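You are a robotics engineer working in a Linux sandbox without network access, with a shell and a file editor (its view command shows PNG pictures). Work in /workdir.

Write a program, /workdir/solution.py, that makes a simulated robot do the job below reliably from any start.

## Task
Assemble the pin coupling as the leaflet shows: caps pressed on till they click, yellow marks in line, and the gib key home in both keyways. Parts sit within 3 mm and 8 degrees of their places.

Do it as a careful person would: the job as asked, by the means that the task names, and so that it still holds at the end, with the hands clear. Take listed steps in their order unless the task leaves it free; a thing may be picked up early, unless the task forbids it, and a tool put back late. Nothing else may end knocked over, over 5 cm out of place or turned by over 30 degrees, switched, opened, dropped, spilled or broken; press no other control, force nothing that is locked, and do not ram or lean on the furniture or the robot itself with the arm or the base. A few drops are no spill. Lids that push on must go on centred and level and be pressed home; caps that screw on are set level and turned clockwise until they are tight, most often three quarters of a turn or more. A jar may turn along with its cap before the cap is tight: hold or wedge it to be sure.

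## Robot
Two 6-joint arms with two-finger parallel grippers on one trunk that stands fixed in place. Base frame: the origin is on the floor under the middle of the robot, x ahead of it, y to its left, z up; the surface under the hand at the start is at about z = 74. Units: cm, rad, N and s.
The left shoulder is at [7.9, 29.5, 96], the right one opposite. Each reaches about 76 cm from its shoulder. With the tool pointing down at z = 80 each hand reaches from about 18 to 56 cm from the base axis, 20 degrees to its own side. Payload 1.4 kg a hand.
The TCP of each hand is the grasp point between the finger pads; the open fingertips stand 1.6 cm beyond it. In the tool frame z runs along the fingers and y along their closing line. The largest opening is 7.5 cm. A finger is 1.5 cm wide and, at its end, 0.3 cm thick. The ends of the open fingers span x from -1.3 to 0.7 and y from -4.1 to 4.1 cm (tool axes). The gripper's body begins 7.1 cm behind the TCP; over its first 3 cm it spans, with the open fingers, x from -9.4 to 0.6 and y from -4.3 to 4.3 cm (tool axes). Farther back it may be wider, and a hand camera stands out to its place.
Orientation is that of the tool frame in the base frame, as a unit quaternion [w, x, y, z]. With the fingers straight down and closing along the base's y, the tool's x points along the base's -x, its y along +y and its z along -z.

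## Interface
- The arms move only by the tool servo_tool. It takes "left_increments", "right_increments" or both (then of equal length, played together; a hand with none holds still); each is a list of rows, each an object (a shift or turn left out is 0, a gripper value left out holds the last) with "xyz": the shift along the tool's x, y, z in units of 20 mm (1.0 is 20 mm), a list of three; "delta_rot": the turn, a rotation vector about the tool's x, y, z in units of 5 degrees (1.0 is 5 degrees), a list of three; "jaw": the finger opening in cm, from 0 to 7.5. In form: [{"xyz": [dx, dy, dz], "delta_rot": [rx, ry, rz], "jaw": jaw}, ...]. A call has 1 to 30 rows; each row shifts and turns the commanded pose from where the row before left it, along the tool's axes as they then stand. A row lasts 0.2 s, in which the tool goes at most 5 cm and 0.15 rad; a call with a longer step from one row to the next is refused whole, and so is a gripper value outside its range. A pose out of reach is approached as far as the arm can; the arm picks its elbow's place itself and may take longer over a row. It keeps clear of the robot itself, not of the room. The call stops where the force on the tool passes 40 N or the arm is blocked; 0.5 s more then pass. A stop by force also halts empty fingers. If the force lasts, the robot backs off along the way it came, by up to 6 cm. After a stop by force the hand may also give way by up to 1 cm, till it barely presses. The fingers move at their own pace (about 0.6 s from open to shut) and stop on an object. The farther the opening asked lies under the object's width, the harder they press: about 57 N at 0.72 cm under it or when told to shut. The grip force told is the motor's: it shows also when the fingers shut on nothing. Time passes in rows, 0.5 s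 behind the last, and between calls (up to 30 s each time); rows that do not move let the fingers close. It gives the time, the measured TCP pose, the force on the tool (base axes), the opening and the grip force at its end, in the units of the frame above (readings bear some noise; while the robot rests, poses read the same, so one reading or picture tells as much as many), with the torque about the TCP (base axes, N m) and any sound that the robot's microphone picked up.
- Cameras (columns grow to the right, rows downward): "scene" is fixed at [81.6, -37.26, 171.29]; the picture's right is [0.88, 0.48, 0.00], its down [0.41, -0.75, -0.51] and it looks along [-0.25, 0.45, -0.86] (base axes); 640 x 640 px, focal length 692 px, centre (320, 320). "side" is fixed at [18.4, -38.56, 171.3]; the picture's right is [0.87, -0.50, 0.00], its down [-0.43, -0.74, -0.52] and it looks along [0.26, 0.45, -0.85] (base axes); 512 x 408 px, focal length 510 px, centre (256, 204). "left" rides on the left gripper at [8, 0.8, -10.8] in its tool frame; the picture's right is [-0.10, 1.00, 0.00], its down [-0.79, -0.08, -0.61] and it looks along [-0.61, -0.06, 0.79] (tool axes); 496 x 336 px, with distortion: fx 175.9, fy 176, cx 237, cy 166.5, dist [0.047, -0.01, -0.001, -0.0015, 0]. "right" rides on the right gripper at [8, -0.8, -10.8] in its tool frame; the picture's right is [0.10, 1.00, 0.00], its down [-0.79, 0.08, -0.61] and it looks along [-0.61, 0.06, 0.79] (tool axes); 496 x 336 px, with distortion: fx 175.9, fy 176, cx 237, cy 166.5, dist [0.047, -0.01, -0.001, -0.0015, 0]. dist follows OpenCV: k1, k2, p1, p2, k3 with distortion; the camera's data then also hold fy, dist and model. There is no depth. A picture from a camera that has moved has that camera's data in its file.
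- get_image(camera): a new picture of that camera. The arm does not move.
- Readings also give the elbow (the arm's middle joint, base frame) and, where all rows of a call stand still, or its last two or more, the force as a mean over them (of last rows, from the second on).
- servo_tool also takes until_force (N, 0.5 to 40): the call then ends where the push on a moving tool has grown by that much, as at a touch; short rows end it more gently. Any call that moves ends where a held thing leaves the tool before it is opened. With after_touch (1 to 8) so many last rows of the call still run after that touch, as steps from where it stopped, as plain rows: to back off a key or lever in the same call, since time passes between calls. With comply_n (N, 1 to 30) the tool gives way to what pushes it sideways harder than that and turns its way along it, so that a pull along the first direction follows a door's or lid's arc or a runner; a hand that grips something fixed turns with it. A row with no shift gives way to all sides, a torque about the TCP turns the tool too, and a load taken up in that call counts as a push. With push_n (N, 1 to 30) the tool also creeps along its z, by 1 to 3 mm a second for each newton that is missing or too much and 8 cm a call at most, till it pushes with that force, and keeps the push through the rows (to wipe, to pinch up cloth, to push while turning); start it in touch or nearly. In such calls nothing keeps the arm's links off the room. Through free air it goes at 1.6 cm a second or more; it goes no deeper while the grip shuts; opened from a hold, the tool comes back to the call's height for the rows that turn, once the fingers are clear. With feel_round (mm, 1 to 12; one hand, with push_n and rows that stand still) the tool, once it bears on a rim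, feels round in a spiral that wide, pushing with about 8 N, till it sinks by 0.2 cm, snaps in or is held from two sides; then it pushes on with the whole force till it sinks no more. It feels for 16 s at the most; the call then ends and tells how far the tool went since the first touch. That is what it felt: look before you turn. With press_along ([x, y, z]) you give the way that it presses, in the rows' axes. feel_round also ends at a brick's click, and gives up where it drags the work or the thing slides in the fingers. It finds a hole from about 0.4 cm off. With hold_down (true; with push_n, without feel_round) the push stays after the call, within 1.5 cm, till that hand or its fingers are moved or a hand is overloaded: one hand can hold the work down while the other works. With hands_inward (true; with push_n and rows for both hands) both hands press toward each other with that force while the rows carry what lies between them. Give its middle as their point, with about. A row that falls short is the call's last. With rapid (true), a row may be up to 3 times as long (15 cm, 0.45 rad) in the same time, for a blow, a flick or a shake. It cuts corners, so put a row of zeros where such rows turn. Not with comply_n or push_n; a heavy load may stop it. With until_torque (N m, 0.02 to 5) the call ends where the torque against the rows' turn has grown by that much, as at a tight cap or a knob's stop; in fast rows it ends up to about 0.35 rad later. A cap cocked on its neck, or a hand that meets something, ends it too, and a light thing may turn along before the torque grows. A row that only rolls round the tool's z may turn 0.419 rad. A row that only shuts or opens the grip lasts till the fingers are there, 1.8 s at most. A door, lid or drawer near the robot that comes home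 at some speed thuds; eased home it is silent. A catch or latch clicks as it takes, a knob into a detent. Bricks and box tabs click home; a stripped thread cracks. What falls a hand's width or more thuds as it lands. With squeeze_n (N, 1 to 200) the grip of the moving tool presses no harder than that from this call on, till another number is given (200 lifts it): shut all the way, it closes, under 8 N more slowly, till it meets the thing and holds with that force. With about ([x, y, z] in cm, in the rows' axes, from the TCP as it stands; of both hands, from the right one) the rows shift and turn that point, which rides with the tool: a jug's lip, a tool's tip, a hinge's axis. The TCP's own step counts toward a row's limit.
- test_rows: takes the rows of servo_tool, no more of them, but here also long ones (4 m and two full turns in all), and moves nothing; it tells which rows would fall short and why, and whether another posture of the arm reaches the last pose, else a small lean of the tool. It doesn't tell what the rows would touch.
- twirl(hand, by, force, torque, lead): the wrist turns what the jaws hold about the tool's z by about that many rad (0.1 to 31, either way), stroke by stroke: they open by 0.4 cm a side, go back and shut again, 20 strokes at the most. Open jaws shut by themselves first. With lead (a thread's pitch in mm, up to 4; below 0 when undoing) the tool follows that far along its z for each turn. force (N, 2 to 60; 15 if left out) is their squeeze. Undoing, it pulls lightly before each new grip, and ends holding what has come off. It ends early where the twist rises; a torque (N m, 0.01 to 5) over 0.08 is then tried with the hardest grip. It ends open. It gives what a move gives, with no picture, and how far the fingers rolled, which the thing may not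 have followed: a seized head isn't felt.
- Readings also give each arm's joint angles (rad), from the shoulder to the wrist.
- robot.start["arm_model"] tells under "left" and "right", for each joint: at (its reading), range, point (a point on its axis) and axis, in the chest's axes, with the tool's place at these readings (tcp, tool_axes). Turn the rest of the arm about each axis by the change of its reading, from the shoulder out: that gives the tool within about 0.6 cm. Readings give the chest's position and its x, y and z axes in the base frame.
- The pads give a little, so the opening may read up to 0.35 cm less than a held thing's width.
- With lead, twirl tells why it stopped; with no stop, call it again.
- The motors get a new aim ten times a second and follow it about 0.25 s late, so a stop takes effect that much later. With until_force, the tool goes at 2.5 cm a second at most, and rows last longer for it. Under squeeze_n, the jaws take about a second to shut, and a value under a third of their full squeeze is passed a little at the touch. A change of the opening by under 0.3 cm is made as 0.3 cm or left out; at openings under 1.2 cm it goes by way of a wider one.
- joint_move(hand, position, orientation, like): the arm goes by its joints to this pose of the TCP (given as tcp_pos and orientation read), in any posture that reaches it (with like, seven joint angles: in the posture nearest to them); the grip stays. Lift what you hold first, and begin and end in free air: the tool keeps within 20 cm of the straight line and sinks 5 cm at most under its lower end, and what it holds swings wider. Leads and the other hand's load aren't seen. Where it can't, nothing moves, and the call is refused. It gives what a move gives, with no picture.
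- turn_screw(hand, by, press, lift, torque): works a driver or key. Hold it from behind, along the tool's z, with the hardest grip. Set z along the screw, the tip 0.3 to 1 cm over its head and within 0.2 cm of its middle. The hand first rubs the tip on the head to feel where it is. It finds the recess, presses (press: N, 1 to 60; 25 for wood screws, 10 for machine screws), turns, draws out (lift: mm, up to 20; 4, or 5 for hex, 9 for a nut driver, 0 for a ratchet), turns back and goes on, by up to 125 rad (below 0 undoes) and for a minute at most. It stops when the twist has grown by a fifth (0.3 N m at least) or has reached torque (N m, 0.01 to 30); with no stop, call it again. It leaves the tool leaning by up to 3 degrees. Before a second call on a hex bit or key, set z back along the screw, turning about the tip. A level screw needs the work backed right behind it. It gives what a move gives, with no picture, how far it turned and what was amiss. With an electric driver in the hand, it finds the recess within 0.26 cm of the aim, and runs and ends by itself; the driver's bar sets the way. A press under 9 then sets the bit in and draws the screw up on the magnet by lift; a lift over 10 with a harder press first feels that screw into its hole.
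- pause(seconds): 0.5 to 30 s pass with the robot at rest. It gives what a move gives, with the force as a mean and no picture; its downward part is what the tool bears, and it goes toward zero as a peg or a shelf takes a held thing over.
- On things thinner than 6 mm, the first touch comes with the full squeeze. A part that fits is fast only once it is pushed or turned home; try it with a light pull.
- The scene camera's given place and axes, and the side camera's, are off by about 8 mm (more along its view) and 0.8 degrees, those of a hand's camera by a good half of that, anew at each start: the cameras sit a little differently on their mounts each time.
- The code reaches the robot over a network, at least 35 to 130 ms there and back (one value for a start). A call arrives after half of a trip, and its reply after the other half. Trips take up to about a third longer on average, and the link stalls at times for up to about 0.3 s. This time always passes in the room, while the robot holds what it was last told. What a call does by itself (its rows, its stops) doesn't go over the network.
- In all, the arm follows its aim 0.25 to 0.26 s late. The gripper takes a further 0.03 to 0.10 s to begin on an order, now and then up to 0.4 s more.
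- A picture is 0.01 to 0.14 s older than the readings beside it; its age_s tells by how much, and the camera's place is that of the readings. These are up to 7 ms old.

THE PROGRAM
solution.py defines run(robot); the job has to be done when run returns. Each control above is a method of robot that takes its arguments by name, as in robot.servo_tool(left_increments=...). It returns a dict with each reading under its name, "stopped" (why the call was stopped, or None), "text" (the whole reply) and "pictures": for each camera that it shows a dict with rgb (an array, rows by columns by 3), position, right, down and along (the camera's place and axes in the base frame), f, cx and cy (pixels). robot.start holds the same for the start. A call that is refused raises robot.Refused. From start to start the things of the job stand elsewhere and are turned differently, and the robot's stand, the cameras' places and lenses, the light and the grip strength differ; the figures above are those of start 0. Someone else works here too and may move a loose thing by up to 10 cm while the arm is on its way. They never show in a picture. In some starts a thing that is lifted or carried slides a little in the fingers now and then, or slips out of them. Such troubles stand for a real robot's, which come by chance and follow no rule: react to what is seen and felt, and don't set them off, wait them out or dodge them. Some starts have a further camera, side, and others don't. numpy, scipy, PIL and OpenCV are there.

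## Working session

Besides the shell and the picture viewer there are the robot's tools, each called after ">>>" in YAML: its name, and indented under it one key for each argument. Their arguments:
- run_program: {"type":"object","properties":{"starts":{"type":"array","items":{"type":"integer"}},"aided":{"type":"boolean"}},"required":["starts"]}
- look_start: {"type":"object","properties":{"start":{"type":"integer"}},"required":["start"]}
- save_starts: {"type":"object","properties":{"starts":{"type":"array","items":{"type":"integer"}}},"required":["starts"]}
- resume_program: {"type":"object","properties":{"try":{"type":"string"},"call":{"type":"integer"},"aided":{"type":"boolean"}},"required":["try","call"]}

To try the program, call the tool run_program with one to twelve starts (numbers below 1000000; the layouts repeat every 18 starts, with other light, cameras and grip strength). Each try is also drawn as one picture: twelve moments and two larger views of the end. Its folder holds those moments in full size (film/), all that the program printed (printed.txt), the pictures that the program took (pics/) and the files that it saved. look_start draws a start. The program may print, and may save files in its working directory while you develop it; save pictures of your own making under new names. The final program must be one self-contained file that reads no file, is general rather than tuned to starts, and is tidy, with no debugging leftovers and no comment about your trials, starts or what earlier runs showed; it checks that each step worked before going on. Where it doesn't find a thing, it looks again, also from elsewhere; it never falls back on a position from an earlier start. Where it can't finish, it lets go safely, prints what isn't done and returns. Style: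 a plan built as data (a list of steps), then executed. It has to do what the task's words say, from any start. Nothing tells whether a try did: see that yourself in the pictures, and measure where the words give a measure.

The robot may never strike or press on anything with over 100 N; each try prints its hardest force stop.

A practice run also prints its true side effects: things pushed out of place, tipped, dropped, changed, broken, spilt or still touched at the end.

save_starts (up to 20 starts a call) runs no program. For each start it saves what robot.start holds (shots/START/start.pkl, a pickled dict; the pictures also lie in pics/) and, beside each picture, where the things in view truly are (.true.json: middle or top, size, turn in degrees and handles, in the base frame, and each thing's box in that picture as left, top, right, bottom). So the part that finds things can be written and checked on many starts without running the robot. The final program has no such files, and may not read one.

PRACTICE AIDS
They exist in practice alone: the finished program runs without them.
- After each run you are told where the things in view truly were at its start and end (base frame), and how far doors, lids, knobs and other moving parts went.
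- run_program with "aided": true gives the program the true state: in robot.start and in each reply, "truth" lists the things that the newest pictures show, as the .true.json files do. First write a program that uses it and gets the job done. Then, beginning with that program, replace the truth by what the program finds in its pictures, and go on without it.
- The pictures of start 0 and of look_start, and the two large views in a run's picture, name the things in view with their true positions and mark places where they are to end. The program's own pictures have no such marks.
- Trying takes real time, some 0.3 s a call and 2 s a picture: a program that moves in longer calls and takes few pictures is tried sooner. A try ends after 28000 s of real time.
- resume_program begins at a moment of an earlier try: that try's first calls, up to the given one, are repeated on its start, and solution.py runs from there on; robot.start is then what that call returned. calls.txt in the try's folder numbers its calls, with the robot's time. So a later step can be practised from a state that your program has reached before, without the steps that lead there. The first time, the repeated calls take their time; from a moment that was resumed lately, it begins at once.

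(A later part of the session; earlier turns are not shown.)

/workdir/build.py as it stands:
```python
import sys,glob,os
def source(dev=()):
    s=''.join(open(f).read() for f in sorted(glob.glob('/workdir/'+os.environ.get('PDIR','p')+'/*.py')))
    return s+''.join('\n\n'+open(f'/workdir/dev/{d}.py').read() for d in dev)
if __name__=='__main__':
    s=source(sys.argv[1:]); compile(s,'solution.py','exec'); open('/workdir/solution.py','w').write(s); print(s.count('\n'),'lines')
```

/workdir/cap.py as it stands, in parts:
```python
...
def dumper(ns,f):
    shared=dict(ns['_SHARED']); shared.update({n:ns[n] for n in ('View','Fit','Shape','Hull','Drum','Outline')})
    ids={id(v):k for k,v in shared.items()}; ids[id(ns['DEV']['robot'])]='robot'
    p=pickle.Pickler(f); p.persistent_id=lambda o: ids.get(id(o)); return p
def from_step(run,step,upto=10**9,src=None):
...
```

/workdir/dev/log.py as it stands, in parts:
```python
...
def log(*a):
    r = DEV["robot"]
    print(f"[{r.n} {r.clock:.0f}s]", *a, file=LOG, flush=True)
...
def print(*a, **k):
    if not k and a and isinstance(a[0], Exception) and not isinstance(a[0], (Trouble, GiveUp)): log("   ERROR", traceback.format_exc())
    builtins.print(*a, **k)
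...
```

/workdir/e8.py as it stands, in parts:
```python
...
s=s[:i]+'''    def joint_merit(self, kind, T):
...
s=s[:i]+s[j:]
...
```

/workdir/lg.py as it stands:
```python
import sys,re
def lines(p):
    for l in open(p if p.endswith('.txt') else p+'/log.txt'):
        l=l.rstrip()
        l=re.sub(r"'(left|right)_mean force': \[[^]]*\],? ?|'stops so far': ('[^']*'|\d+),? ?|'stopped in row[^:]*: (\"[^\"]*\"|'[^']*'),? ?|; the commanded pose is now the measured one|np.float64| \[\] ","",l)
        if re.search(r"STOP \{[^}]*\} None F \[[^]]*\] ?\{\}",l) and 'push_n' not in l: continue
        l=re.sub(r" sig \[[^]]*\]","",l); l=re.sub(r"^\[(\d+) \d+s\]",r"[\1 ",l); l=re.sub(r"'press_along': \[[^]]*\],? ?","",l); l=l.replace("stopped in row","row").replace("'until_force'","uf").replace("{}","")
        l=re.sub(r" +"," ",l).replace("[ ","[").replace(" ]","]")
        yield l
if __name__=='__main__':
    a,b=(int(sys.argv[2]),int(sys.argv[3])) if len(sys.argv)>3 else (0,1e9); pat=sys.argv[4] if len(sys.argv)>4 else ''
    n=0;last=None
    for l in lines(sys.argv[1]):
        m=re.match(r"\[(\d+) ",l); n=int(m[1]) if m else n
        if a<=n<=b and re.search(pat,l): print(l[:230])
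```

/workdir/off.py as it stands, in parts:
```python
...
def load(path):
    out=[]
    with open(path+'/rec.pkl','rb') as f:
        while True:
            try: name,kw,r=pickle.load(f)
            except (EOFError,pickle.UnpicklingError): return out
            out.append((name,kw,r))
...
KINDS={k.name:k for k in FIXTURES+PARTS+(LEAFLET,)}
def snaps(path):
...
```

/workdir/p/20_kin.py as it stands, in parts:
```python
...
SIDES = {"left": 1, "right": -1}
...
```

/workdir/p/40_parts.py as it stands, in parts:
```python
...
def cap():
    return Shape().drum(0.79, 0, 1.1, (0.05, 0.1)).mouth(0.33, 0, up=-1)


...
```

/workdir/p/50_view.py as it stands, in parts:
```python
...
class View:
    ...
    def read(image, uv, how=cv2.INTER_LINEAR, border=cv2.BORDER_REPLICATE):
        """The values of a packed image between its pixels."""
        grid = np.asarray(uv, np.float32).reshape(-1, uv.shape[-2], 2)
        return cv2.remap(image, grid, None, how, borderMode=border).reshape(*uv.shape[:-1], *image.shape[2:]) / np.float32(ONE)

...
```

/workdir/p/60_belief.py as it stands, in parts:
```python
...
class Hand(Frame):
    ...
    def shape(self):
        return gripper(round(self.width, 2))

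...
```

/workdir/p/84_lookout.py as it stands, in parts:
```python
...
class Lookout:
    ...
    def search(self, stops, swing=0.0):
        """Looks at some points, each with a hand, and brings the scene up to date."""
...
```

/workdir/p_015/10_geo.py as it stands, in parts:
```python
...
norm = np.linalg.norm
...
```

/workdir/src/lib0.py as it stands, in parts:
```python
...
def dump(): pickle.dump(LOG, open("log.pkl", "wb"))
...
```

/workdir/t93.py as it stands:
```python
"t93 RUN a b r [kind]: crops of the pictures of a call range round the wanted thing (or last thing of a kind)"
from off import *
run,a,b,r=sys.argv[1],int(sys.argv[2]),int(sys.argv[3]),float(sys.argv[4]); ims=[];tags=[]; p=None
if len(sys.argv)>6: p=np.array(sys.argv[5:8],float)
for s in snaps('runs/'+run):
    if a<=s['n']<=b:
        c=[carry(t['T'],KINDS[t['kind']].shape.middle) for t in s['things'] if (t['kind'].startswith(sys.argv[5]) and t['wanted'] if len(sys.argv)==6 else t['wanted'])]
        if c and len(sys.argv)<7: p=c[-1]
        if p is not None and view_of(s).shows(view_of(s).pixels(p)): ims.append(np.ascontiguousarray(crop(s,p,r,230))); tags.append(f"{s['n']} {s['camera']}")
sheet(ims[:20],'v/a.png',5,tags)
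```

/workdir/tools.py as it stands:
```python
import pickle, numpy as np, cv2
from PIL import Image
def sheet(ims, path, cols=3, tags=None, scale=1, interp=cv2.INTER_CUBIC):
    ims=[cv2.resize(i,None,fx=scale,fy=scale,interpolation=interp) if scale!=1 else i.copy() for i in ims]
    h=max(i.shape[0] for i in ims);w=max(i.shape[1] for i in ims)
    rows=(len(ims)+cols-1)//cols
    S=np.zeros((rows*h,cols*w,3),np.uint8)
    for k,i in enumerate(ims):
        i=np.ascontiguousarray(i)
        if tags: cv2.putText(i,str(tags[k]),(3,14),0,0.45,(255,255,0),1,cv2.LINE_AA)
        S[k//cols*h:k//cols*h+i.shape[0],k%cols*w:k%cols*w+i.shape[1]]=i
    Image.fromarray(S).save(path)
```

View /workdir/v/a.png

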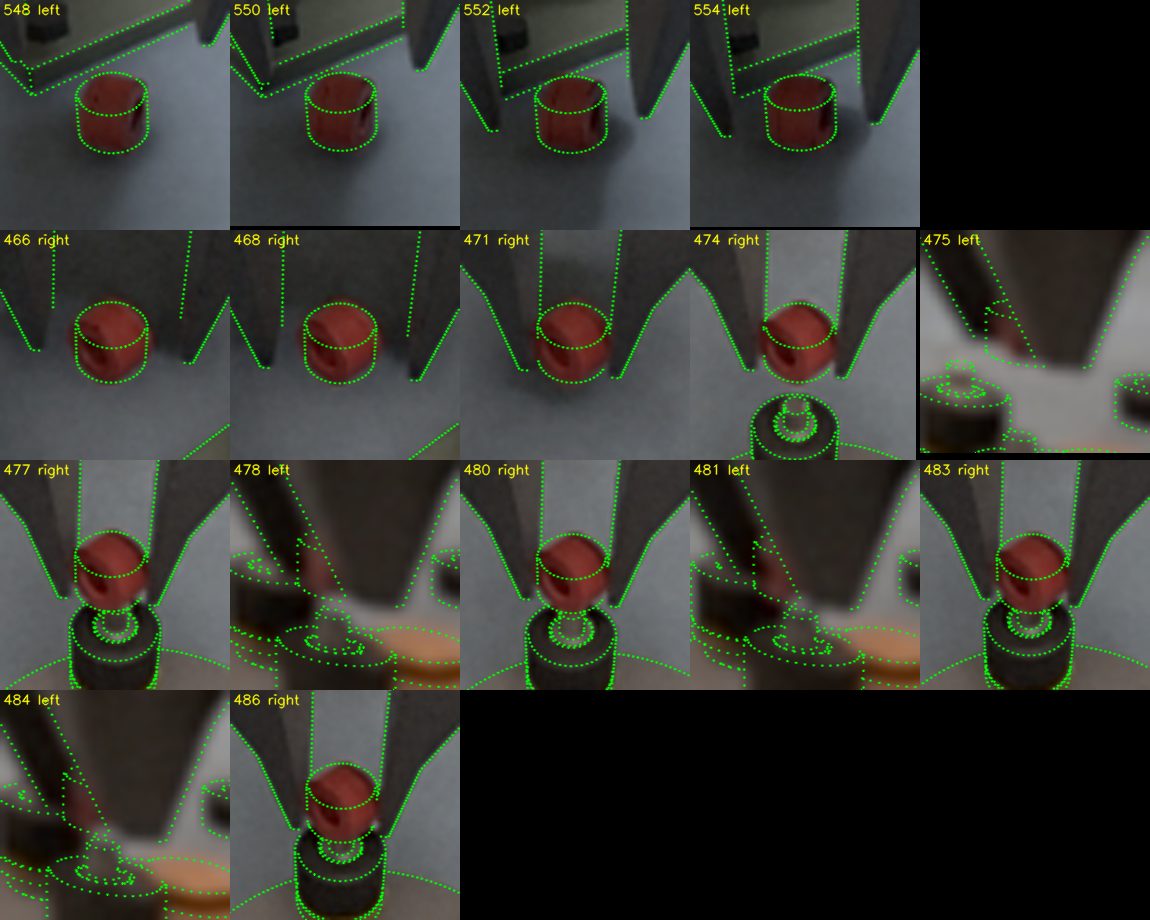

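```bash
cd /workdir && cat > capi.py <<'EOF'
"capi.py RUN step... : replay from each step's saved state to the next; dump every inspection as v/insp_RUN_n.pkl"
import sys,glob,cap
run=sys.argv[1]; states=sorted((int(p.split('state_')[1].split('_')[0]),p.split('_')[-1][:-4]) for p in glob.glob(f'runs/{run}/state_*.pkl'))
for i,(n,step) in enumerate(states):
    if not any(step.startswith(s) for s in sys.argv[2:]): continue
    import re
    end=states[i+1][0] if i+1<len(states) else 10**9
    calls=[int(m[1]) for l in open(f'runs/{run}/log.txt') if (m:=re.match(r'\[(\d+) .*INSPECTED',l)) and n<=int(m[1])<=end]
    if not calls: continue
    ns,worker,go=cap.from_step(run,step,max(calls)+1); f0=ns['Search'].explain
    def hook(s,view,uv,kinds,ns=ns,f0=f0):
        if len(s.views)<=3 and sys._getframe(1).f_code.co_name in('inspect',):
            k=ns['ROBOT'].n
            with open(f'v/insp_{run}_{k}.pkl','wb') as f: cap.dumper(ns,f).dump((s.scene,s.views,uv,kinds))
            print('saved',run,k,[x.name for x in kinds],flush=True)
        return f0(s,view,uv,kinds)
    ns['Search'].explain=hook
    try: go()
    except Exception as e: print('ended',repr(e)[:80])
EOF
(for s in 90 91 92 93 94 95; do timeout 280 python3 capi.py 015_start$s cap buffer pin; done > v/cap1.txt 2>&1 &) ; (for s in 96 98 99 100 103 105; do timeout 280 python3 capi.py 015_start$s cap buffer pin; done > v/cap2.txt 2>&1 &) ; python3 t97.py buffer 90 91 92 93 94 95 96 98 99 100 103 105 2>/dev/null;  python3 t97.py pin 90 91 92 93 94 95 96 98 99 100 103 105 2>/dev/null; python3 t97.py centring 90 91 92 93 94 95 96 98 99 100 103 105 2>/dev/null
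```

```text
90 
  348 LAY az 0.37 348:pick(l t51 o3.6) putT STEP I(1.,1.63) 381:pick(l t25 o3.6) 397!fingers missed I(-0.,1.75) 403:pick(r t46 o3.6) put t48 SLIP AGAIN 437:pick(l t26 o3.6) STEP 455:pickL(l t-32 o3.1) put t54 SLIP AGAIN 491:pick(l t33 o3.6)
91 
  251 LAY az 0.37 251:pick(l t51 o3.6) putT STEP I(-0.,1.76) 288:pickL(l t46 o4.27) put t-44 AGAIN 326:pick(l t26 o3.6) STEP 348:pick(r t33 o3.6) put t32
92 
  265 LAY az 0.37 265:pick(l t-15 o3.6) putT STEP I(-0.,1.86) 298:pickL(l t51 o3.6) put t-35 STEP 329:pick(r t25 o3.6) put t24
93 
  350 LAY az 0.37 350:pick(r t-25 o3.6) putT STEP I(-0.,1.73) 385:pickL(r t-15 o3.6) put t70 AGAIN 428:pick(r t27 o3.6) AGAIN 449:pick(r t25 o3.6) STEP 470:pick(r t25 o3.6) put t24
94 
  319 LAY az 0.37 319:pick(r t40 o3.6) putT STEP I(-0.,1.81) 356:pickL(r t51 o4.27) put t-38 AGAIN 393:pick(r t26 o3.6) STEP 414:pick(r t33 o3.6) put t33
95 
  301 LAY az 0.37 301:pick(r t46 o3.6) SLIP putT STEP I(0.,1.75) 338:pickL(r t-25 o3.6) put t62 AGAIN 378:pick(r t25 o3.6) STEP 400:pick(r t-15 o3.6) put t-15
96 
  329 LAY az 0.37 329:pick(r t-15 o3.6) putT STEP I(-0.,1.74) 365:pickL(r t-25 o3.6) put t62 AGAIN 403:pick(l t41 o3.6) STEP 423:pick(r t40 o3.6) put t41
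98 
  295 LAY az 0.37 295:pick(r t51 o3.6) putT STEP I(-0.,1.81) 330:pickL(r t-32 o3.6) put t54 SLIP AGAIN 369:pick(r t16 o3.6) STEP 392:pick(r t15 o3.6) put t14
99 
  332 LAY az 0.37 332:pick(r t51 o3.6) putT STEP I(0.,1.68) 367:pickL(r t-25 o4.27) put t65 AGAIN 410:pick(l t32 o3.6) STEP 433:pick(l t33 o3.6) put t33
100 
  399 LAY az 0.37 399:pick(l t46 o3.6) putT STEP I(-0.,1.7) 433:pickL(l t51 o4.27) put t-38 AGAIN 467:pick(l t34 o3.6) STEP 491:pick(r t25 o3.6) put t25
103 
  305 LAY az 0.37 305:pick(r t-15 o3.6) 308!isn't where it was LAYFAIL STEP I(1.,1.84) 325:pick(l t33 o3.6) put t32 STEP 355:pick(r t33 o3.6) put t32
105 
  341 LAY az 0.37 341:pick(r t46 o3.6) putT STEP I(-0.,1.73) 378:pickL(r t-32 o3.6) put t56 AGAIN 425:pick(r t33 o3.6) AGAIN 454:pick(r t34 o3.6) STEP 476:pick(r t25 o3.6) put t23 SLIP
90 
  137 LAY az 0.57 137:pick(l t-15 o2.4) putT STEP I(-0.15,1.3) 170:pickL(l t25 o2.4) putT I(-0.15,1.51) 194:pickL(l t51 o2.4) put t-44 
  219 LAY az 0.57 219:pick(l t40 o2.4) putT STEP I(-0.15,1.41) 252:pickL(l t51 o2.4) put t-45
91 STEP I(-0.15,1.29) I- 107!a close look shows no 118:pick(l t40 o2.4) put t39 nocatch t39 STEP 159:pick(l t33 o2.4) put t32
92 
  70 LAY az 0.57 70:pick(r t46 o2.4) putT STEP I(-0.15,1.45) 105:pickL(r t-25 o2.4) 114:40N 115!right hand can't reach 115:pick(r t33 o2.4) put t31 STEP 149:pickL(r t-25 o2.4) put t75 nocatch t78
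93 
  94 LAY az 0.57 94:pick(r t25 o2.4) putT STEP I(-0.15,1.39) 129:pickL(r t51 o2.4) put t-43 
  166 LAY az 0.57 166:pick(r t25 o2.4) putT STEP I(-0.15,1.44) 201:pickL(r t46 o1.9) 213!fingers missed I(-0.15,1.33) 220:pick(r t33 o2.4) put t31
94 STEP I(0.22,1.22) I(1.,1.46) I- 110!a close look shows no 120:pickL(l t25 o2.4) putT I(-0.15,1.42) 146:pickL(l t-25 o2.4) put t71 nocatch t74 187:40N 195:40N 
  202 LAY az 0.57 202:pick(r t51 o2.4) 218!fingers missed LAYFAIL STEP I(1.,1.75) 225:pick(r t40 o2.4) put t39
95 
  93 LAY az 0.57 93:pick(l t25 o2.4) putT STEP I(-0.15,1.27) 129:pickL(l t-32 o2.4) 131!isn't where it was I- 148!a close look shows no I(-0.15,1.26) 161:pick(l t33 o2.4) put t33 STEP 192:pickL(r t51 o2.4) put t-44
96 
  100 LAY az 0.57 100:pick(l t15 o2.4) putT STEP 127:pick(l t40 o2.4) put t39 
  158 LAY az 0.57 158:pick(l t55 o2.4) putT STEP I(-0.15,1.06) I(-0.15,1.52) I- 209!a close look shows no I- 223!a close look shows no 233:pickL(l t-32 o3.07) put t66
98 
  53 LAY az 0.57 53:pick(r t-15 o2.4) putT STEP I(-0.15,1.37) 90:pickL(r t33 o3.07) putT I(-0.15,1.36) 114:pickL(l t46 o3.07) 126!fingers missed I(-0.15,1.37) 133:pick(r t25 o2.4) put t25 STEP 164:pickL(l t46 o3.07) SLIP putR t-46 SLIP nocatch t-48 SLIP 202:pick(r t15 o2.4) put t14
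99 STEP 107:pick(l t33 o2.4) put t32 
  141 LAY az 0.57 141:pick(l t55 o2.4) putT STEP I(-0.15,1.42) 174:pickL(l t15 o2.4) putT I(-0.15,1.46) 198:pickL(r t-25 o2.4) put t73 nocatch t73 246:40N 254:40N
100 
  132 LAY az 0.57 132:pick(l t62 o2.4) putT STEP I(-0.15,1.37) 166:pickL(l t25 o2.4) putT I(-0.15,1.48) 189:pickL(r t-32 o2.4) 192!isn't where it was I(-0.15,1.39) 209:pick(r t33 o2.4) put t33 STEP 243:pickL(r t-32 o2.4) 246!isn't where it was I(-0.15,1.35) 263:pick(r t33 o2.4) put t33
103 
  92 LAY az 0.57 92:pick(r t40 o2.4) putT STEP I(-0.15,1.38) 129:pickL(l t46 o3.07) 143!fingers missed I(-0.15,1.38) 150:pick(l t33 o2.4) put t31 STEP 187:pickL(r t51 o1.9) put t-45
105 
  94 LAY az 0.57 94:pick(l t-32 o2.4) putT STEP I(-0.15,1.45) 128:pickL(l t25 o2.4) putT I(-0.15,1.5) 153:pickL(r t51 o3.07) put 166!left fingers I(-0.15,1.48) 184:pickL(r t51 o2.4) 195!left fingers I(-0.15,1.5) 213:pick(r t33 o2.4) put t33 STEP 247:pickL(r t51 o1.9) put t-40
90 
  28 LAY az 0.34 28:pick(l t51 o3.4) putT STEP I(0.73,1.41) 58:pickL(l t40 o4.6) putT I(0.,1.47) 83:pickL(l t55 o5.27) putT 104:pick(l t25 o4.6) put t26
91 
  29 LAY az 0.34 29:pick(l t51 o4.6) putT STEP I(1.,1.69) 63:pick(l t33 o4.6) put t33
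92 
  24 LAY az 0.34 24:pick(r t-32 o3.4) 35!fingers missed  piece LAYFAIL STEP I(1.,1.71) 42:pick(l t25 o4.6) put t26
93 
  29 LAY az 0.34 29:pick(r t51 o4.6) putT STEP I(1.,1.8) 65:pick(r t33 o4.6) put t35
94 
  29 LAY az 0.34 29:pick(r t-32 o4.6) putT STEP I(0.73,1.67) 64:pickL(r t40 o4.6) put t-1
95 
  25 LAY az 0.34 25:pick(l t-25 o4.6) putT 37!piece left fingers LAYFAIL STEP I(1.,1.82) 54:pick(r t15 o4.6) put t14
96 
  34 LAY az 0.34 34:pick(l t46 o4.6) putT STEP I(1.,1.71) 67:pick(l t33 o4.6) put t33
98 
  25 LAY az 0.34 25:pick(r t46 o4.6) 25!no way for right hand LAYFAIL STEP 25:pick(l t33 o4.6) put t32
99 
  35 LAY az 0.34 35:pick(l t58 o3.4) 37!piece isn't where it LAYFAIL STEP I(1.,1.65) 50:pick(l t40 o4.6) put t39 I- 96!a close look shows no LAYFAIL
100 STEP I(0.73,1.58) 35:pickL(l t33 o5.06) put t-10 nocatch t-10 nocatch t-10 nocatch 91!piece doesn't go in putT 100:pick(r t25 o4.6) put t25
103 
  28 LAY az 0.34 28:pick(l t51 o4.6) putT STEP I(1.,1.71) 61:pick(l t33 o4.6) put t33
105 
  35 LAY az 0.34 35:pick(l t-25 o4.6) putT STEP I(1.,1.83) 68:pick(l t33 o4.6) put t33
```

```bash
cd /workdir && python3 lg.py runs/015_start94 157 200 | cut -c1-125 | grep -v forget; python3 lg.py runs/015_start95 478 520 | cut -c1-125 | grep -v forget; cat v/cap1.txt v/cap2.txt | wc -l
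```

```text
[157 PUT pin [53.3 -8.35 77.86] (1.3,) lower half
[159 watch from [-18.16 -20.31 9.08] left tilt 71 head -44
[161 obs off [-4.22 2.52 31.81] lean 2.6 low:0.53/4 pin:0.50/2 | low:0.80/1 pin:0.42/4
[164 obs off [-1.49 -0.84 22.49] lean 0.9 low:0.68/2 pin:0.43/1 | low:0.81/2 pin:0.50/2
[167 obs off [-1.02 -0.92 18.92] lean 0.9 low:0.60/1 pin:0.46/1 | low:0.81/2 pin:0.35/0
[170 obs off [0.28 0.42 18.23] lean 1.1 low:0.62/0 pin:0.47/2 | low:0.81/2 pin:0.38/0
[171 STOP {uf: 8.0} row 6 (left hand): force F [0.1 -0.4 -1.5]
[173 obs off [1.62 -0.07 11.57] lean 0.8 low:0.61/2 pin:0.32/1 | low:0.81/3 pin:0.36/1
[173 insert -> False {'feel': False}
[175 watch from [-18.26 -20.29 9.08] left tilt 74 head -45
[177 obs off [0.81 0.52 36.24] lean 1.8 low:0.58/11 pin:0.43/1 | low:0.81/3 pin:0.32/2
[180 obs off [-1.22 -0.11 18.59] lean 0.5 low:0.60/1 pin:0.41/1 | low:0.81/3 pin:0.32/0
[183 obs off [-0.55 -0.2 15.55] lean 1.1 low:0.60/4 pin:0.38/1 | low:0.81/3 pin:0.38/0
[184 STOP {uf: 8.0} row 6 (left hand): force F [-4.2 1.8 4.8]
[186 obs off [1.36 -0.26 11.59] lean 0.8 low:0.56/1 pin:0.32/1 | low:0.81/6 pin:0.36/2
[187 STOP {'push_n': 12.0, 'feel_round': 3} row 5 (left hand): the force on the tool passed its limit at 42 N (the readings a
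[190 obs off [0.06 1.28 4.8] lean 1.4 low:0.63/1 pin:0.27/1 | low:0.81/7 pin:0.34/0
[190 insert -> True {'feel': True}
[191 STOP {'push_n': 12.0, } None F [-5.4 4.6 19.1]
[194 obs off [0.02 1.15 6.88] lean 1.9 low:0.62/1 pin:0.31/0 | low:0.81/6 pin:0.36/1
[195 STOP {'push_n': 17.0, } row 5 (left hand): the force on the tool passed its limit at 40 N (the readings are from after t
[198 obs off [-0.29 1.31 0.83] lean 3.0 low:0.64/6 pin:0.40/2 | low:0.80/9 pin:0.24/1
[478 picked w 1.5 F 29.7 grip err mm/deg [-0.24 -0. 0.75 -0. 0.61 -0.16]
[480 PUT cap [41.89 -3.31 81.76] (0.6,) pin
[482 watch from [7.59 24.02 14.5] right tilt 63 head 1
[484 obs off [-4.29 -0.39 21.29] lean 0.5 low:0.82/1 pin:0.71/5 cap:0.90/1 | low:0.71/2 pin:0.37/1 cap:0.60/0
[487 obs off [1.65 -1.26 15.46] lean 0.6 low:0.81/6 pin:0.78/4 cap:0.90/0 | low:0.71/1 pin:0.40/0 cap:0.60/2
[490 obs off [0.87 -0.52 11.69] lean 0.7 low:0.79/1 pin:0.75/3 cap:0.91/0 | low:0.70/1 pin:0.35/0 cap:0.69/1
[493 obs off [-0.54 -0.06 10.87] lean 0.8 low:0.80/1 pin:0.75/2 cap:0.91/0 | low:0.70/1 pin:0.35/1 cap:0.69/0
[494 STOP {uf: 8.0} row 7 (right hand): force F [-1. 0. -2.7]
[496 obs off [3.94 0.8 4.54] lean 1.2 low:0.75/1 pin:0.83/6 cap:0.72/0 | low:0.69/1 pin:0.44/1 cap:0.76/0
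[496 insert -> False {'feel': False}
[498 watch from [7.56 23.82 14.63] right tilt 62 head -0
[500 obs off [-1.11 -0.12 22.6] lean 0.3 low:0.77/1 pin:0.73/2 cap:0.90/0 | low:0.70/0 pin:0.41/1 cap:0.49/0
[503 obs off [0.36 1.01 10.74] lean 0.6 low:0.79/0 pin:0.86/1 cap:0.91/0 | low:0.70/1 pin:0.44/1 cap:0.67/3
[506 obs off [0.8 1.18 12.06] lean 0.8 low:0.81/2 pin:0.84/1 cap:0.91/0 | low:0.71/1 pin:0.45/0 cap:0.66/1
[509 obs off [-0.74 -0.9 9.68] lean 0.7 low:0.76/1 pin:0.83/1 cap:0.91/0 | low:0.71/1 pin:0.52/1 cap:0.70/0
[510 STOP {uf: 8.0} row 8 (right hand): force F [-1.1 0.5 1.9]
[512 obs off [4.79 1.11 1.5] lean 2.3 low:0.74/1 pin:0.50/1 cap:0.65/0 | low:0.70/1 cap:0.71/0
[512 insert -> True {'feel': True}
[513 STOP {'push_n': 25, } None F [-20.5 -4.8 22.3]
[516 obs off [9.24 0.84 2.43] lean 3.9 low:0.71/1 cap:0.67/12 | low:0.70/1 cap:0.52/0
[517 STOP {'push_n': 30, } row 5 (right hand): the force on the tool passed its limit at 40 N (the readings are from after th
[520 obs off [12.57 0.16 4.01] lean 6.5 low:0.70/3 cap:0.77/10 | low:0.69/1 cap:0.41/2
0
```

```bash
cd /workdir && python3 t93.py 015_start95 126 132 3.5; cp v/a.png v/b.png; python3 t93.py 015_start100 186 193 3.5; cp v/a.png v/c.png; python3 t93.py 015_start93 203 213 3.5; cp v/a.png v/d.png; python3 t93.py 015_start98 116 126 3.5; cp v/a.png v/e.png; python3 t93.py 015_start103 131 143 3.5; cat > stack.py <<'EOF'
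import cv2,numpy as np,sys
L=[cv2.imread(f'v/{c}.png') for c in sys.argv[1]]; w=max(x.shape[1] for x in L); cv2.imwrite('v/a.png',np.vstack([np.pad(x,((0,0),(0,w-x.shape[1]),(0,0))) for x in L]))
EOF
python3 stack.py bcdea; python3 lg.py runs/015_start93 201 213 | cut -c1-140;  python3 lg.py runs/015_start98 114 126 | cut -c1-140; python3 lg.py runs/015_start103 129 143 | cut -c1-140; python3 lg.py runs/015_start100 189 192 | cut -c1-140; cat v/cap1.txt v/cap2.txt | wc -l
```

```text
[201 forget pin [42.81 -11.7 75.06]
[201 INSPECTED ('pin', array([43.56, -13.83, 74.72]), 'axis', array([0.31, -0.94, -0.15]), 1.44, [0.47, 0.56, 0.41])
[201 PICK pin [42.86 -11.72 75.06] lying right tilt 46 head 108 open 1.9 cost 2.6
[204 confirm [42.77 -11.59 75.05] rate/sur (0.72, 1.0)
[206 confirm [42.77 -11.58 75.05] rate/sur (0.74, 0.7)
[213 TROUBLE the fingers missed the pin
[114 forget pin [38.07 -1.11 75.06]
[114 INSPECTED ('pin', array([40.42, 0.12, 74.72]), 'axis', array([0.86, 0.49, -0.15]), 1.36, [0.59, 0.61, 0.31])
[114 PICK pin [38.48 -0.97 75.05] lying left tilt 46 head -129 open 3.07 cost 4.8
[117 confirm [38.47 -0.87 75.05] rate/sur (0.63, 0.8)
[119 confirm [38.48 -0.89 75.05] rate/sur (0.55, 4.5)
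[126 TROUBLE the fingers missed the pin
[129 forget pin [52.52 -10.52 75.05]
[129 INSPECTED ('pin', array([50.7 , -9.17, 74.73]), 'axis', array([-0.8 , 0.58, -0.15]), 1.38, [0.32, 0.35, 0.61])
[129 PICK pin [52.51 -10.47 75.06] lying left tilt 46 head -14 open 3.07 cost 4.6
[132 confirm [52.45 -10.54 75.06] rate/sur (0.69, 0.6)
[134 confirm [52.45 -10.55 75.06] rate/sur (0.69, 0.1)
[143 TROUBLE the fingers missed the pin
[189 forget pin [30.89 1.93 75.06]
[189 INSPECTED ('pin', array([32.14, 0.1 , 74.74]), 'axis', array([0.5 , -0.85, -0.15]), 1.48, [0.45, 0.69, 0.47])
[189 PICK pin [31.01 2.02 75.07] lying right tilt -32 head -60 open 2.4 cost 3.2
[192 forget pin [31. 2.01 75.07]
[192 TROUBLE the pin isn't where it was
4
```

View /workdir/v/a.png

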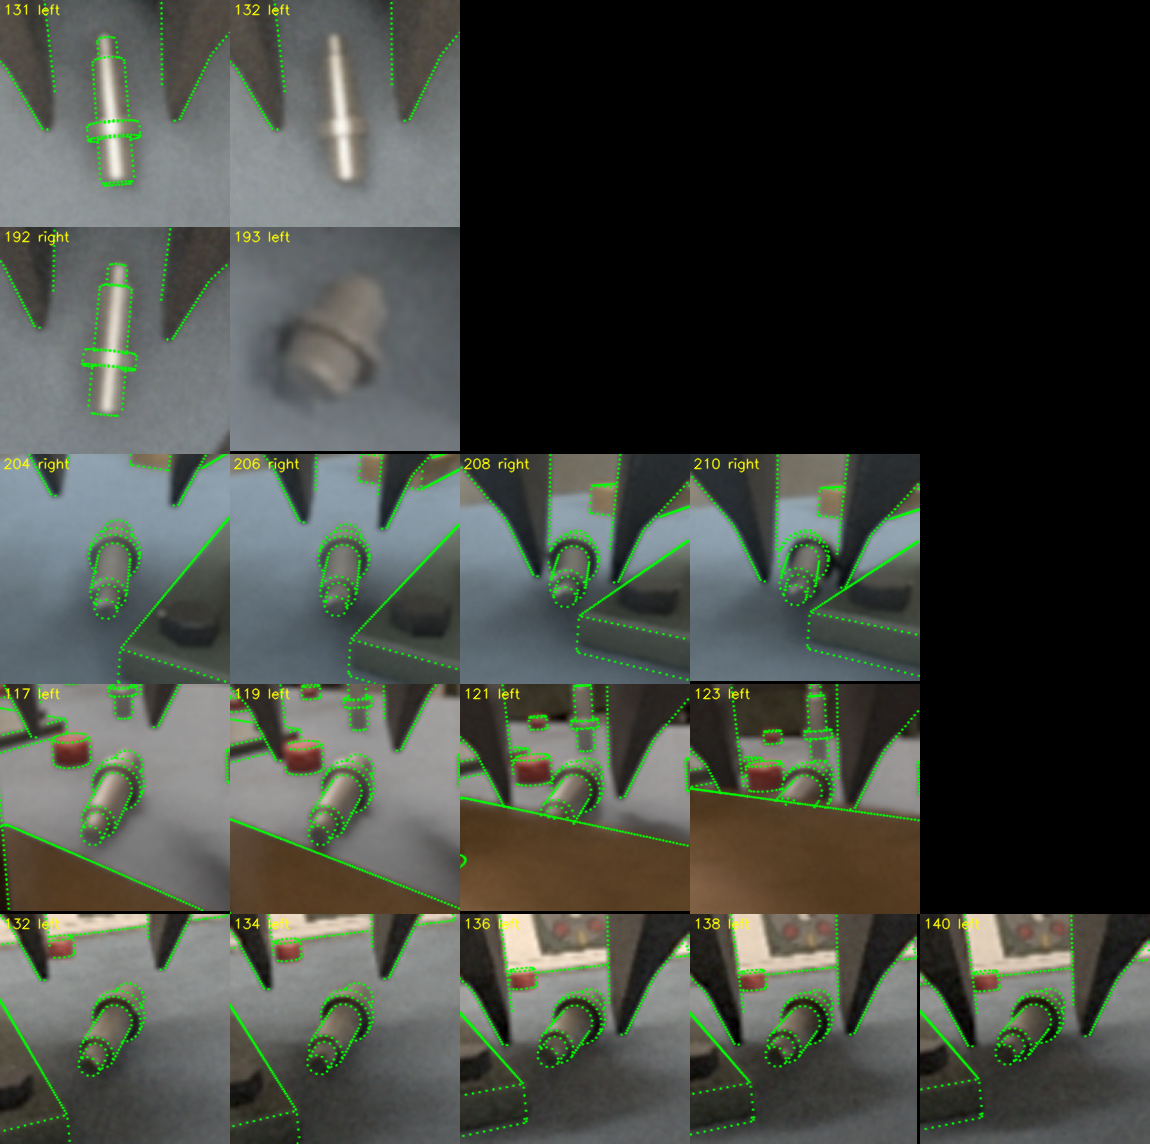

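```bash
cd /workdir && cat > t98.py <<'EOF'
from off import *
for spec in sys.argv[1:]:
    run,a,b=spec.split(':'); rec=load('runs/015_start'+run)
    for i in range(int(a),int(b)):
        name,kw,r=rec[i]
        if name=='servo_tool':
            h='left' if 'left_increments' in kw else 'right'
            print(run,i,len(kw[h+'_increments']),{k:v for k,v in kw.items() if 'incr' not in k},kw[h+'_increments'][0].get('jaw'),np.round(r[h+'_tcp_pos'],2),r[h+'_grip_width'],r[h+'_ft_force'],str(r['stopped'])[:40])
EOF
python3 t98.py 93:209:214 98:122:127 103:139:144 94:213:219 92:31:36; cat v/cap1.txt v/cap2.txt
```

```text
93 209 1 {'until_force': 14.0} None [ 43.26 -13.66  75.66] 1.94 [0.2, -0.7, 0.9] None
93 211 1 {'squeeze_n': 200} 0.0 [ 43.17 -13.59  75.63] 1.44 [-0.7, -1.3, -0.1] None
93 212 1 {} 1.9000000000000001 [ 43.25 -13.56  75.74] 1.92 [-3.2, -0.4, 1.9] None
93 213 5 {} None [ 43.26 -13.57  78.25] 1.92 [0.5, -0.8, -0.8] None
98 122 1 {'until_force': 14.0} None [41.77 -1.04 76.05] 3.02 [0.6, -0.6, 1.6] None
98 124 1 {'squeeze_n': 200} 0.0 [41.76 -1.04 76.04] 1.46 [2.7, -0.5, 1.8] None
98 125 1 {} 3.0671035246598493 [41.79 -1.09 76.02] 3.05 [-3.9, 0.8, 0.2] None
98 126 5 {} None [41.79 -1.09 78.65] 3.05 [0.1, 0.6, -2.2] None
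103 139 1 {'until_force': 14.0} None [48.94 -9.36 75.74] 3.04 [2.2, -2.1, -0.7] None
103 141 1 {'squeeze_n': 200} 0.0 [49.01 -9.34 75.77] 1.33 [1.2, -3.3, 0.3] None
103 142 1 {} 3.067165414373138 [49.03 -9.4  75.82] 3.01 [-1.5, 2.1, -0.5] None
103 143 5 {} None [49.01 -9.49 78.65] 3.01 [0.7, -0.5, -1.6] None
94 214 1 {'until_force': 14.0} None [ 45.02 -12.99  79.83] 2.41 [-7.8, -2.3, 8.6] stopped in row 1 (right hand): the force
94 216 1 {'until_force': 14.0} None [ 45.01 -13.01  79.81] 2.41 [-6.6, -3.2, 9.7] stopped in row 1 (right hand): the force
94 217 1 {} 2.4 [ 45.01 -13.01  79.81] 2.41 [-8.2, -2.5, 9.6] None
94 218 6 {} None [ 45.03 -12.91  83.31] 2.41 [-0.1, 0.3, -1.3] None
92 31 1 {'until_force': 14.0} None [48.03 12.56 78.02] 3.39 [-0.6, -1.0, 0.1] None
92 33 1 {'squeeze_n': 200} 0.0 [48.05 12.56 78.  ] 3.04 [0.6, -0.7, 0.5] None
92 34 1 {} 3.4 [48.07 12.53 78.02] 3.43 [-0.8, -0.4, 0.9] None
92 35 3 {} None [48.06 12.59 79.64] 3.43 [1.7, 1.8, -1.3] None
saved 015_start90 170 ['pin']
saved 015_start90 194 ['pin']
saved 015_start90 252 ['pin']
saved 015_start96 197 ['pin']
saved 015_start96 203 ['pin']
saved 015_start96 209 ['pin']
```

```bash
cd /workdir && pkill -f "for s in" ; pkill -f capi.py; sleep 1; pkill -f capi.py; ps aux | grep -c capi; cat dev/snap.py; cat > t99.py <<'EOF'
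"collect inspections (3 pictures + scene + truth) from runs into v/insps.pkl"
from off import *
import re,glob
out=[]
for d in sorted(glob.glob('runs/015_*')+glob.glob('runs/014_*')):
    L=open(d+'/log.txt').read().split('\n'); ev=[]
    for i,l in enumerate(L):
        m=re.match(r'\[(\d+) \d+s\]\s+INSPECTED (.*)',l); f=re.search(r'forget ([a-z ]+) \[',L[i-1])
        if m and f: ev.append((int(m[1]),f[1],m[2]))
    if not ev: continue
    SN=snaps(d)
    for n,kind,res in ev:
        ss=[s for s in SN if n-8<=s['n']<=n and s['camera'] in SIDES][-3:]
        m=re.search(r'array\(\[([^]]*)\]\)',res)
        old=[t for t in ss[-1]['things'] if t['kind']==kind]
        f=re.search(r'forget [a-z ]+ \[([^]]*)\]',[l for l in L if l.startswith(f'[{n} ') and 'forget' in l][0]); p=np.array(f[1].split(),float)
        me=min(old,key=lambda t:norm(t['T'][:3,3]-p))
        out.append(dict(run=d[5:],n=n,kind=kind,res=res,snaps=ss,me=me))
pickle.dump(out,open('v/insps.pkl','wb')); print(len(out),{k:sum(o['kind']==k for o in out) for k in KINDS})
EOF
timeout 500 python3 t99.py; pkill -f capi.py
```

```text
3
if "OFFLINE" not in globals():
    _look, _snaps = Scene.look, open("meta.pkl", "wb")
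    def _hook(S, camera, *wanted, **k):
        before = {id(t): t.T.copy() for t in S.things}
        v = _look(S, camera, *wanted, **k)
        pickle.dump(dict(n=DEV["robot"].n, camera=camera, T=v.frame.T.copy(), colour=v.table_colour,
            things=[dict(kind=t.kind.name, T=t.T.copy(), before=before.get(id(t)), state=t.state, wanted=t in wanted, id=id(t), merit=t.merit, doubt=t.doubt(v.frame) if t in wanted or not t.kind.holds else None,
                         fit=(v.shown(v.seen[t]), v.seen[t].rate, v.seen[t].surprise) if t in v.seen else None) for t in S.things],
            hands={n: dict(T=h.T.copy(), q=h.q.copy(), true_q=h.true_q.copy(), width=h.width, play=h.play.copy(), errors=h.errors.copy(), held=h.held and id(h.held), force=h.force) for n, h in S.hands.items()}), _snaps)
        _snaps.flush()
        return v
    Scene.look = _hook
190 {'lower half': 0, 'pin rack': 0, 'washer rack': 0, 'key rack': 0, 'upper half': 1, 'shaft': 20, 'centring piece': 15, 'pin': 37, 'buffer': 13, 'cap': 44, 'washer': 6, 'gib key': 54, 'leaflet': 0}
```

```bash
cd /workdir; pkill -f capi.py; ps aux | grep python | head; ls; wc -l p/*.py; ls runs | tail -30
```

```text
agent     7870  0.0  0.0   7696  3132 ?        S    23:41   0:00 timeout 280 python3 capi.py 015_start100 cap buffer pin
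agent     7871 93.7  0.0      0     0 ?        Zl   23:41   0:40 [python3.13] <defunct>
agent     7891  0.0  0.0   4320  2660 ?        S    23:42   0:00 grep python
ana.py
build.py
cap.py
capi.py
dev
dimfit.py
e1.py
e10.py
e11.py
e12.py
e13.py
e14.py
e15.py
e16.py
e17.py
e18.py
e19.py
e2.py
e20.py
e21.py
e22.py
e23.py
e24.py
e25.py
e26.py
e27.py
e28.py
e3.py
e4.py
e5.py
e6.py
e7.py
e8.py
e9.py
ed.py
lg.py
m1.py
off.py
p
p_011
p_014
p_015
pics
plot.py
rp.py
runs
shots
solution.py
src
stack.py
start0
t1.py
t10.py
t11.py
t12.py
t13.py
t14.py
t15.py
t16.py
t17.py
t18.py
t19.py
t2.py
t20.py
t21.py
t22.py
t23.py
t24.py
t25.py
t26.py
t27.py
t28.py
t29.py
t3.py
t30.py
t31.py
t32.py
t33.py
t34.py
t35.py
t36.py
t37.py
t38.py
t39.py
t4.py
t40.py
t41.py
t42.py
t43.py
t44.py
t45.py
t46.py
t47.py
t48.py
t49.py
t5.py
t50.py
t51.py
t52.py
t53.py
t54.py
t55.py
t56.py
t57.py
t58.py
t59.py
t6.py
t60.py
t61.py
t62.py
t63.py
t64.py
t65.py
t66.py
t67.py
t68.py
t69.py
t7.py
t70.py
t71.py
t71b.py
t72.py
t73.py
t74.py
t75.py
t76.py
t77.py
t8.py
t80.py
t81.py
t82.py
t83.py
t84.py
t85.py
t86.py
t87.py
t88.py
t89.py
t9.py
t90.py
t91.py
t92.py
t93.py
t94.py
t95.py
t96.py
t97.py
t98.py
t99.py
tools.py
tr.py
v
    20 p/00_head.py
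   101 p/10_geo.py
    73 p/20_kin.py
   198 p/30_shape.py
   199 p/40_parts.py
   256 p/50_view.py
   231 p/60_belief.py
   154 p/70_scene.py
   442 p/72_search.py
   127 p/74_room.py
   228 p/76_grips.py
   150 p/80_motion.py
   186 p/84_lookout.py
   323 p/88_work.py
    55 p/90_plan.py
  2743 total
013_start81
013_start83
013_start84
013_start85
013_start88
013_start89
014_start73
014_start74
014_start76
014_start77
014_start78
014_start79
014_start81
014_start83
014_start84
014_start85
014_start88
014_start89
015_start100
015_start103
015_start105
015_start90
015_start91
015_start92
015_start93
015_start94
015_start95
015_start96
015_start98
015_start99
```

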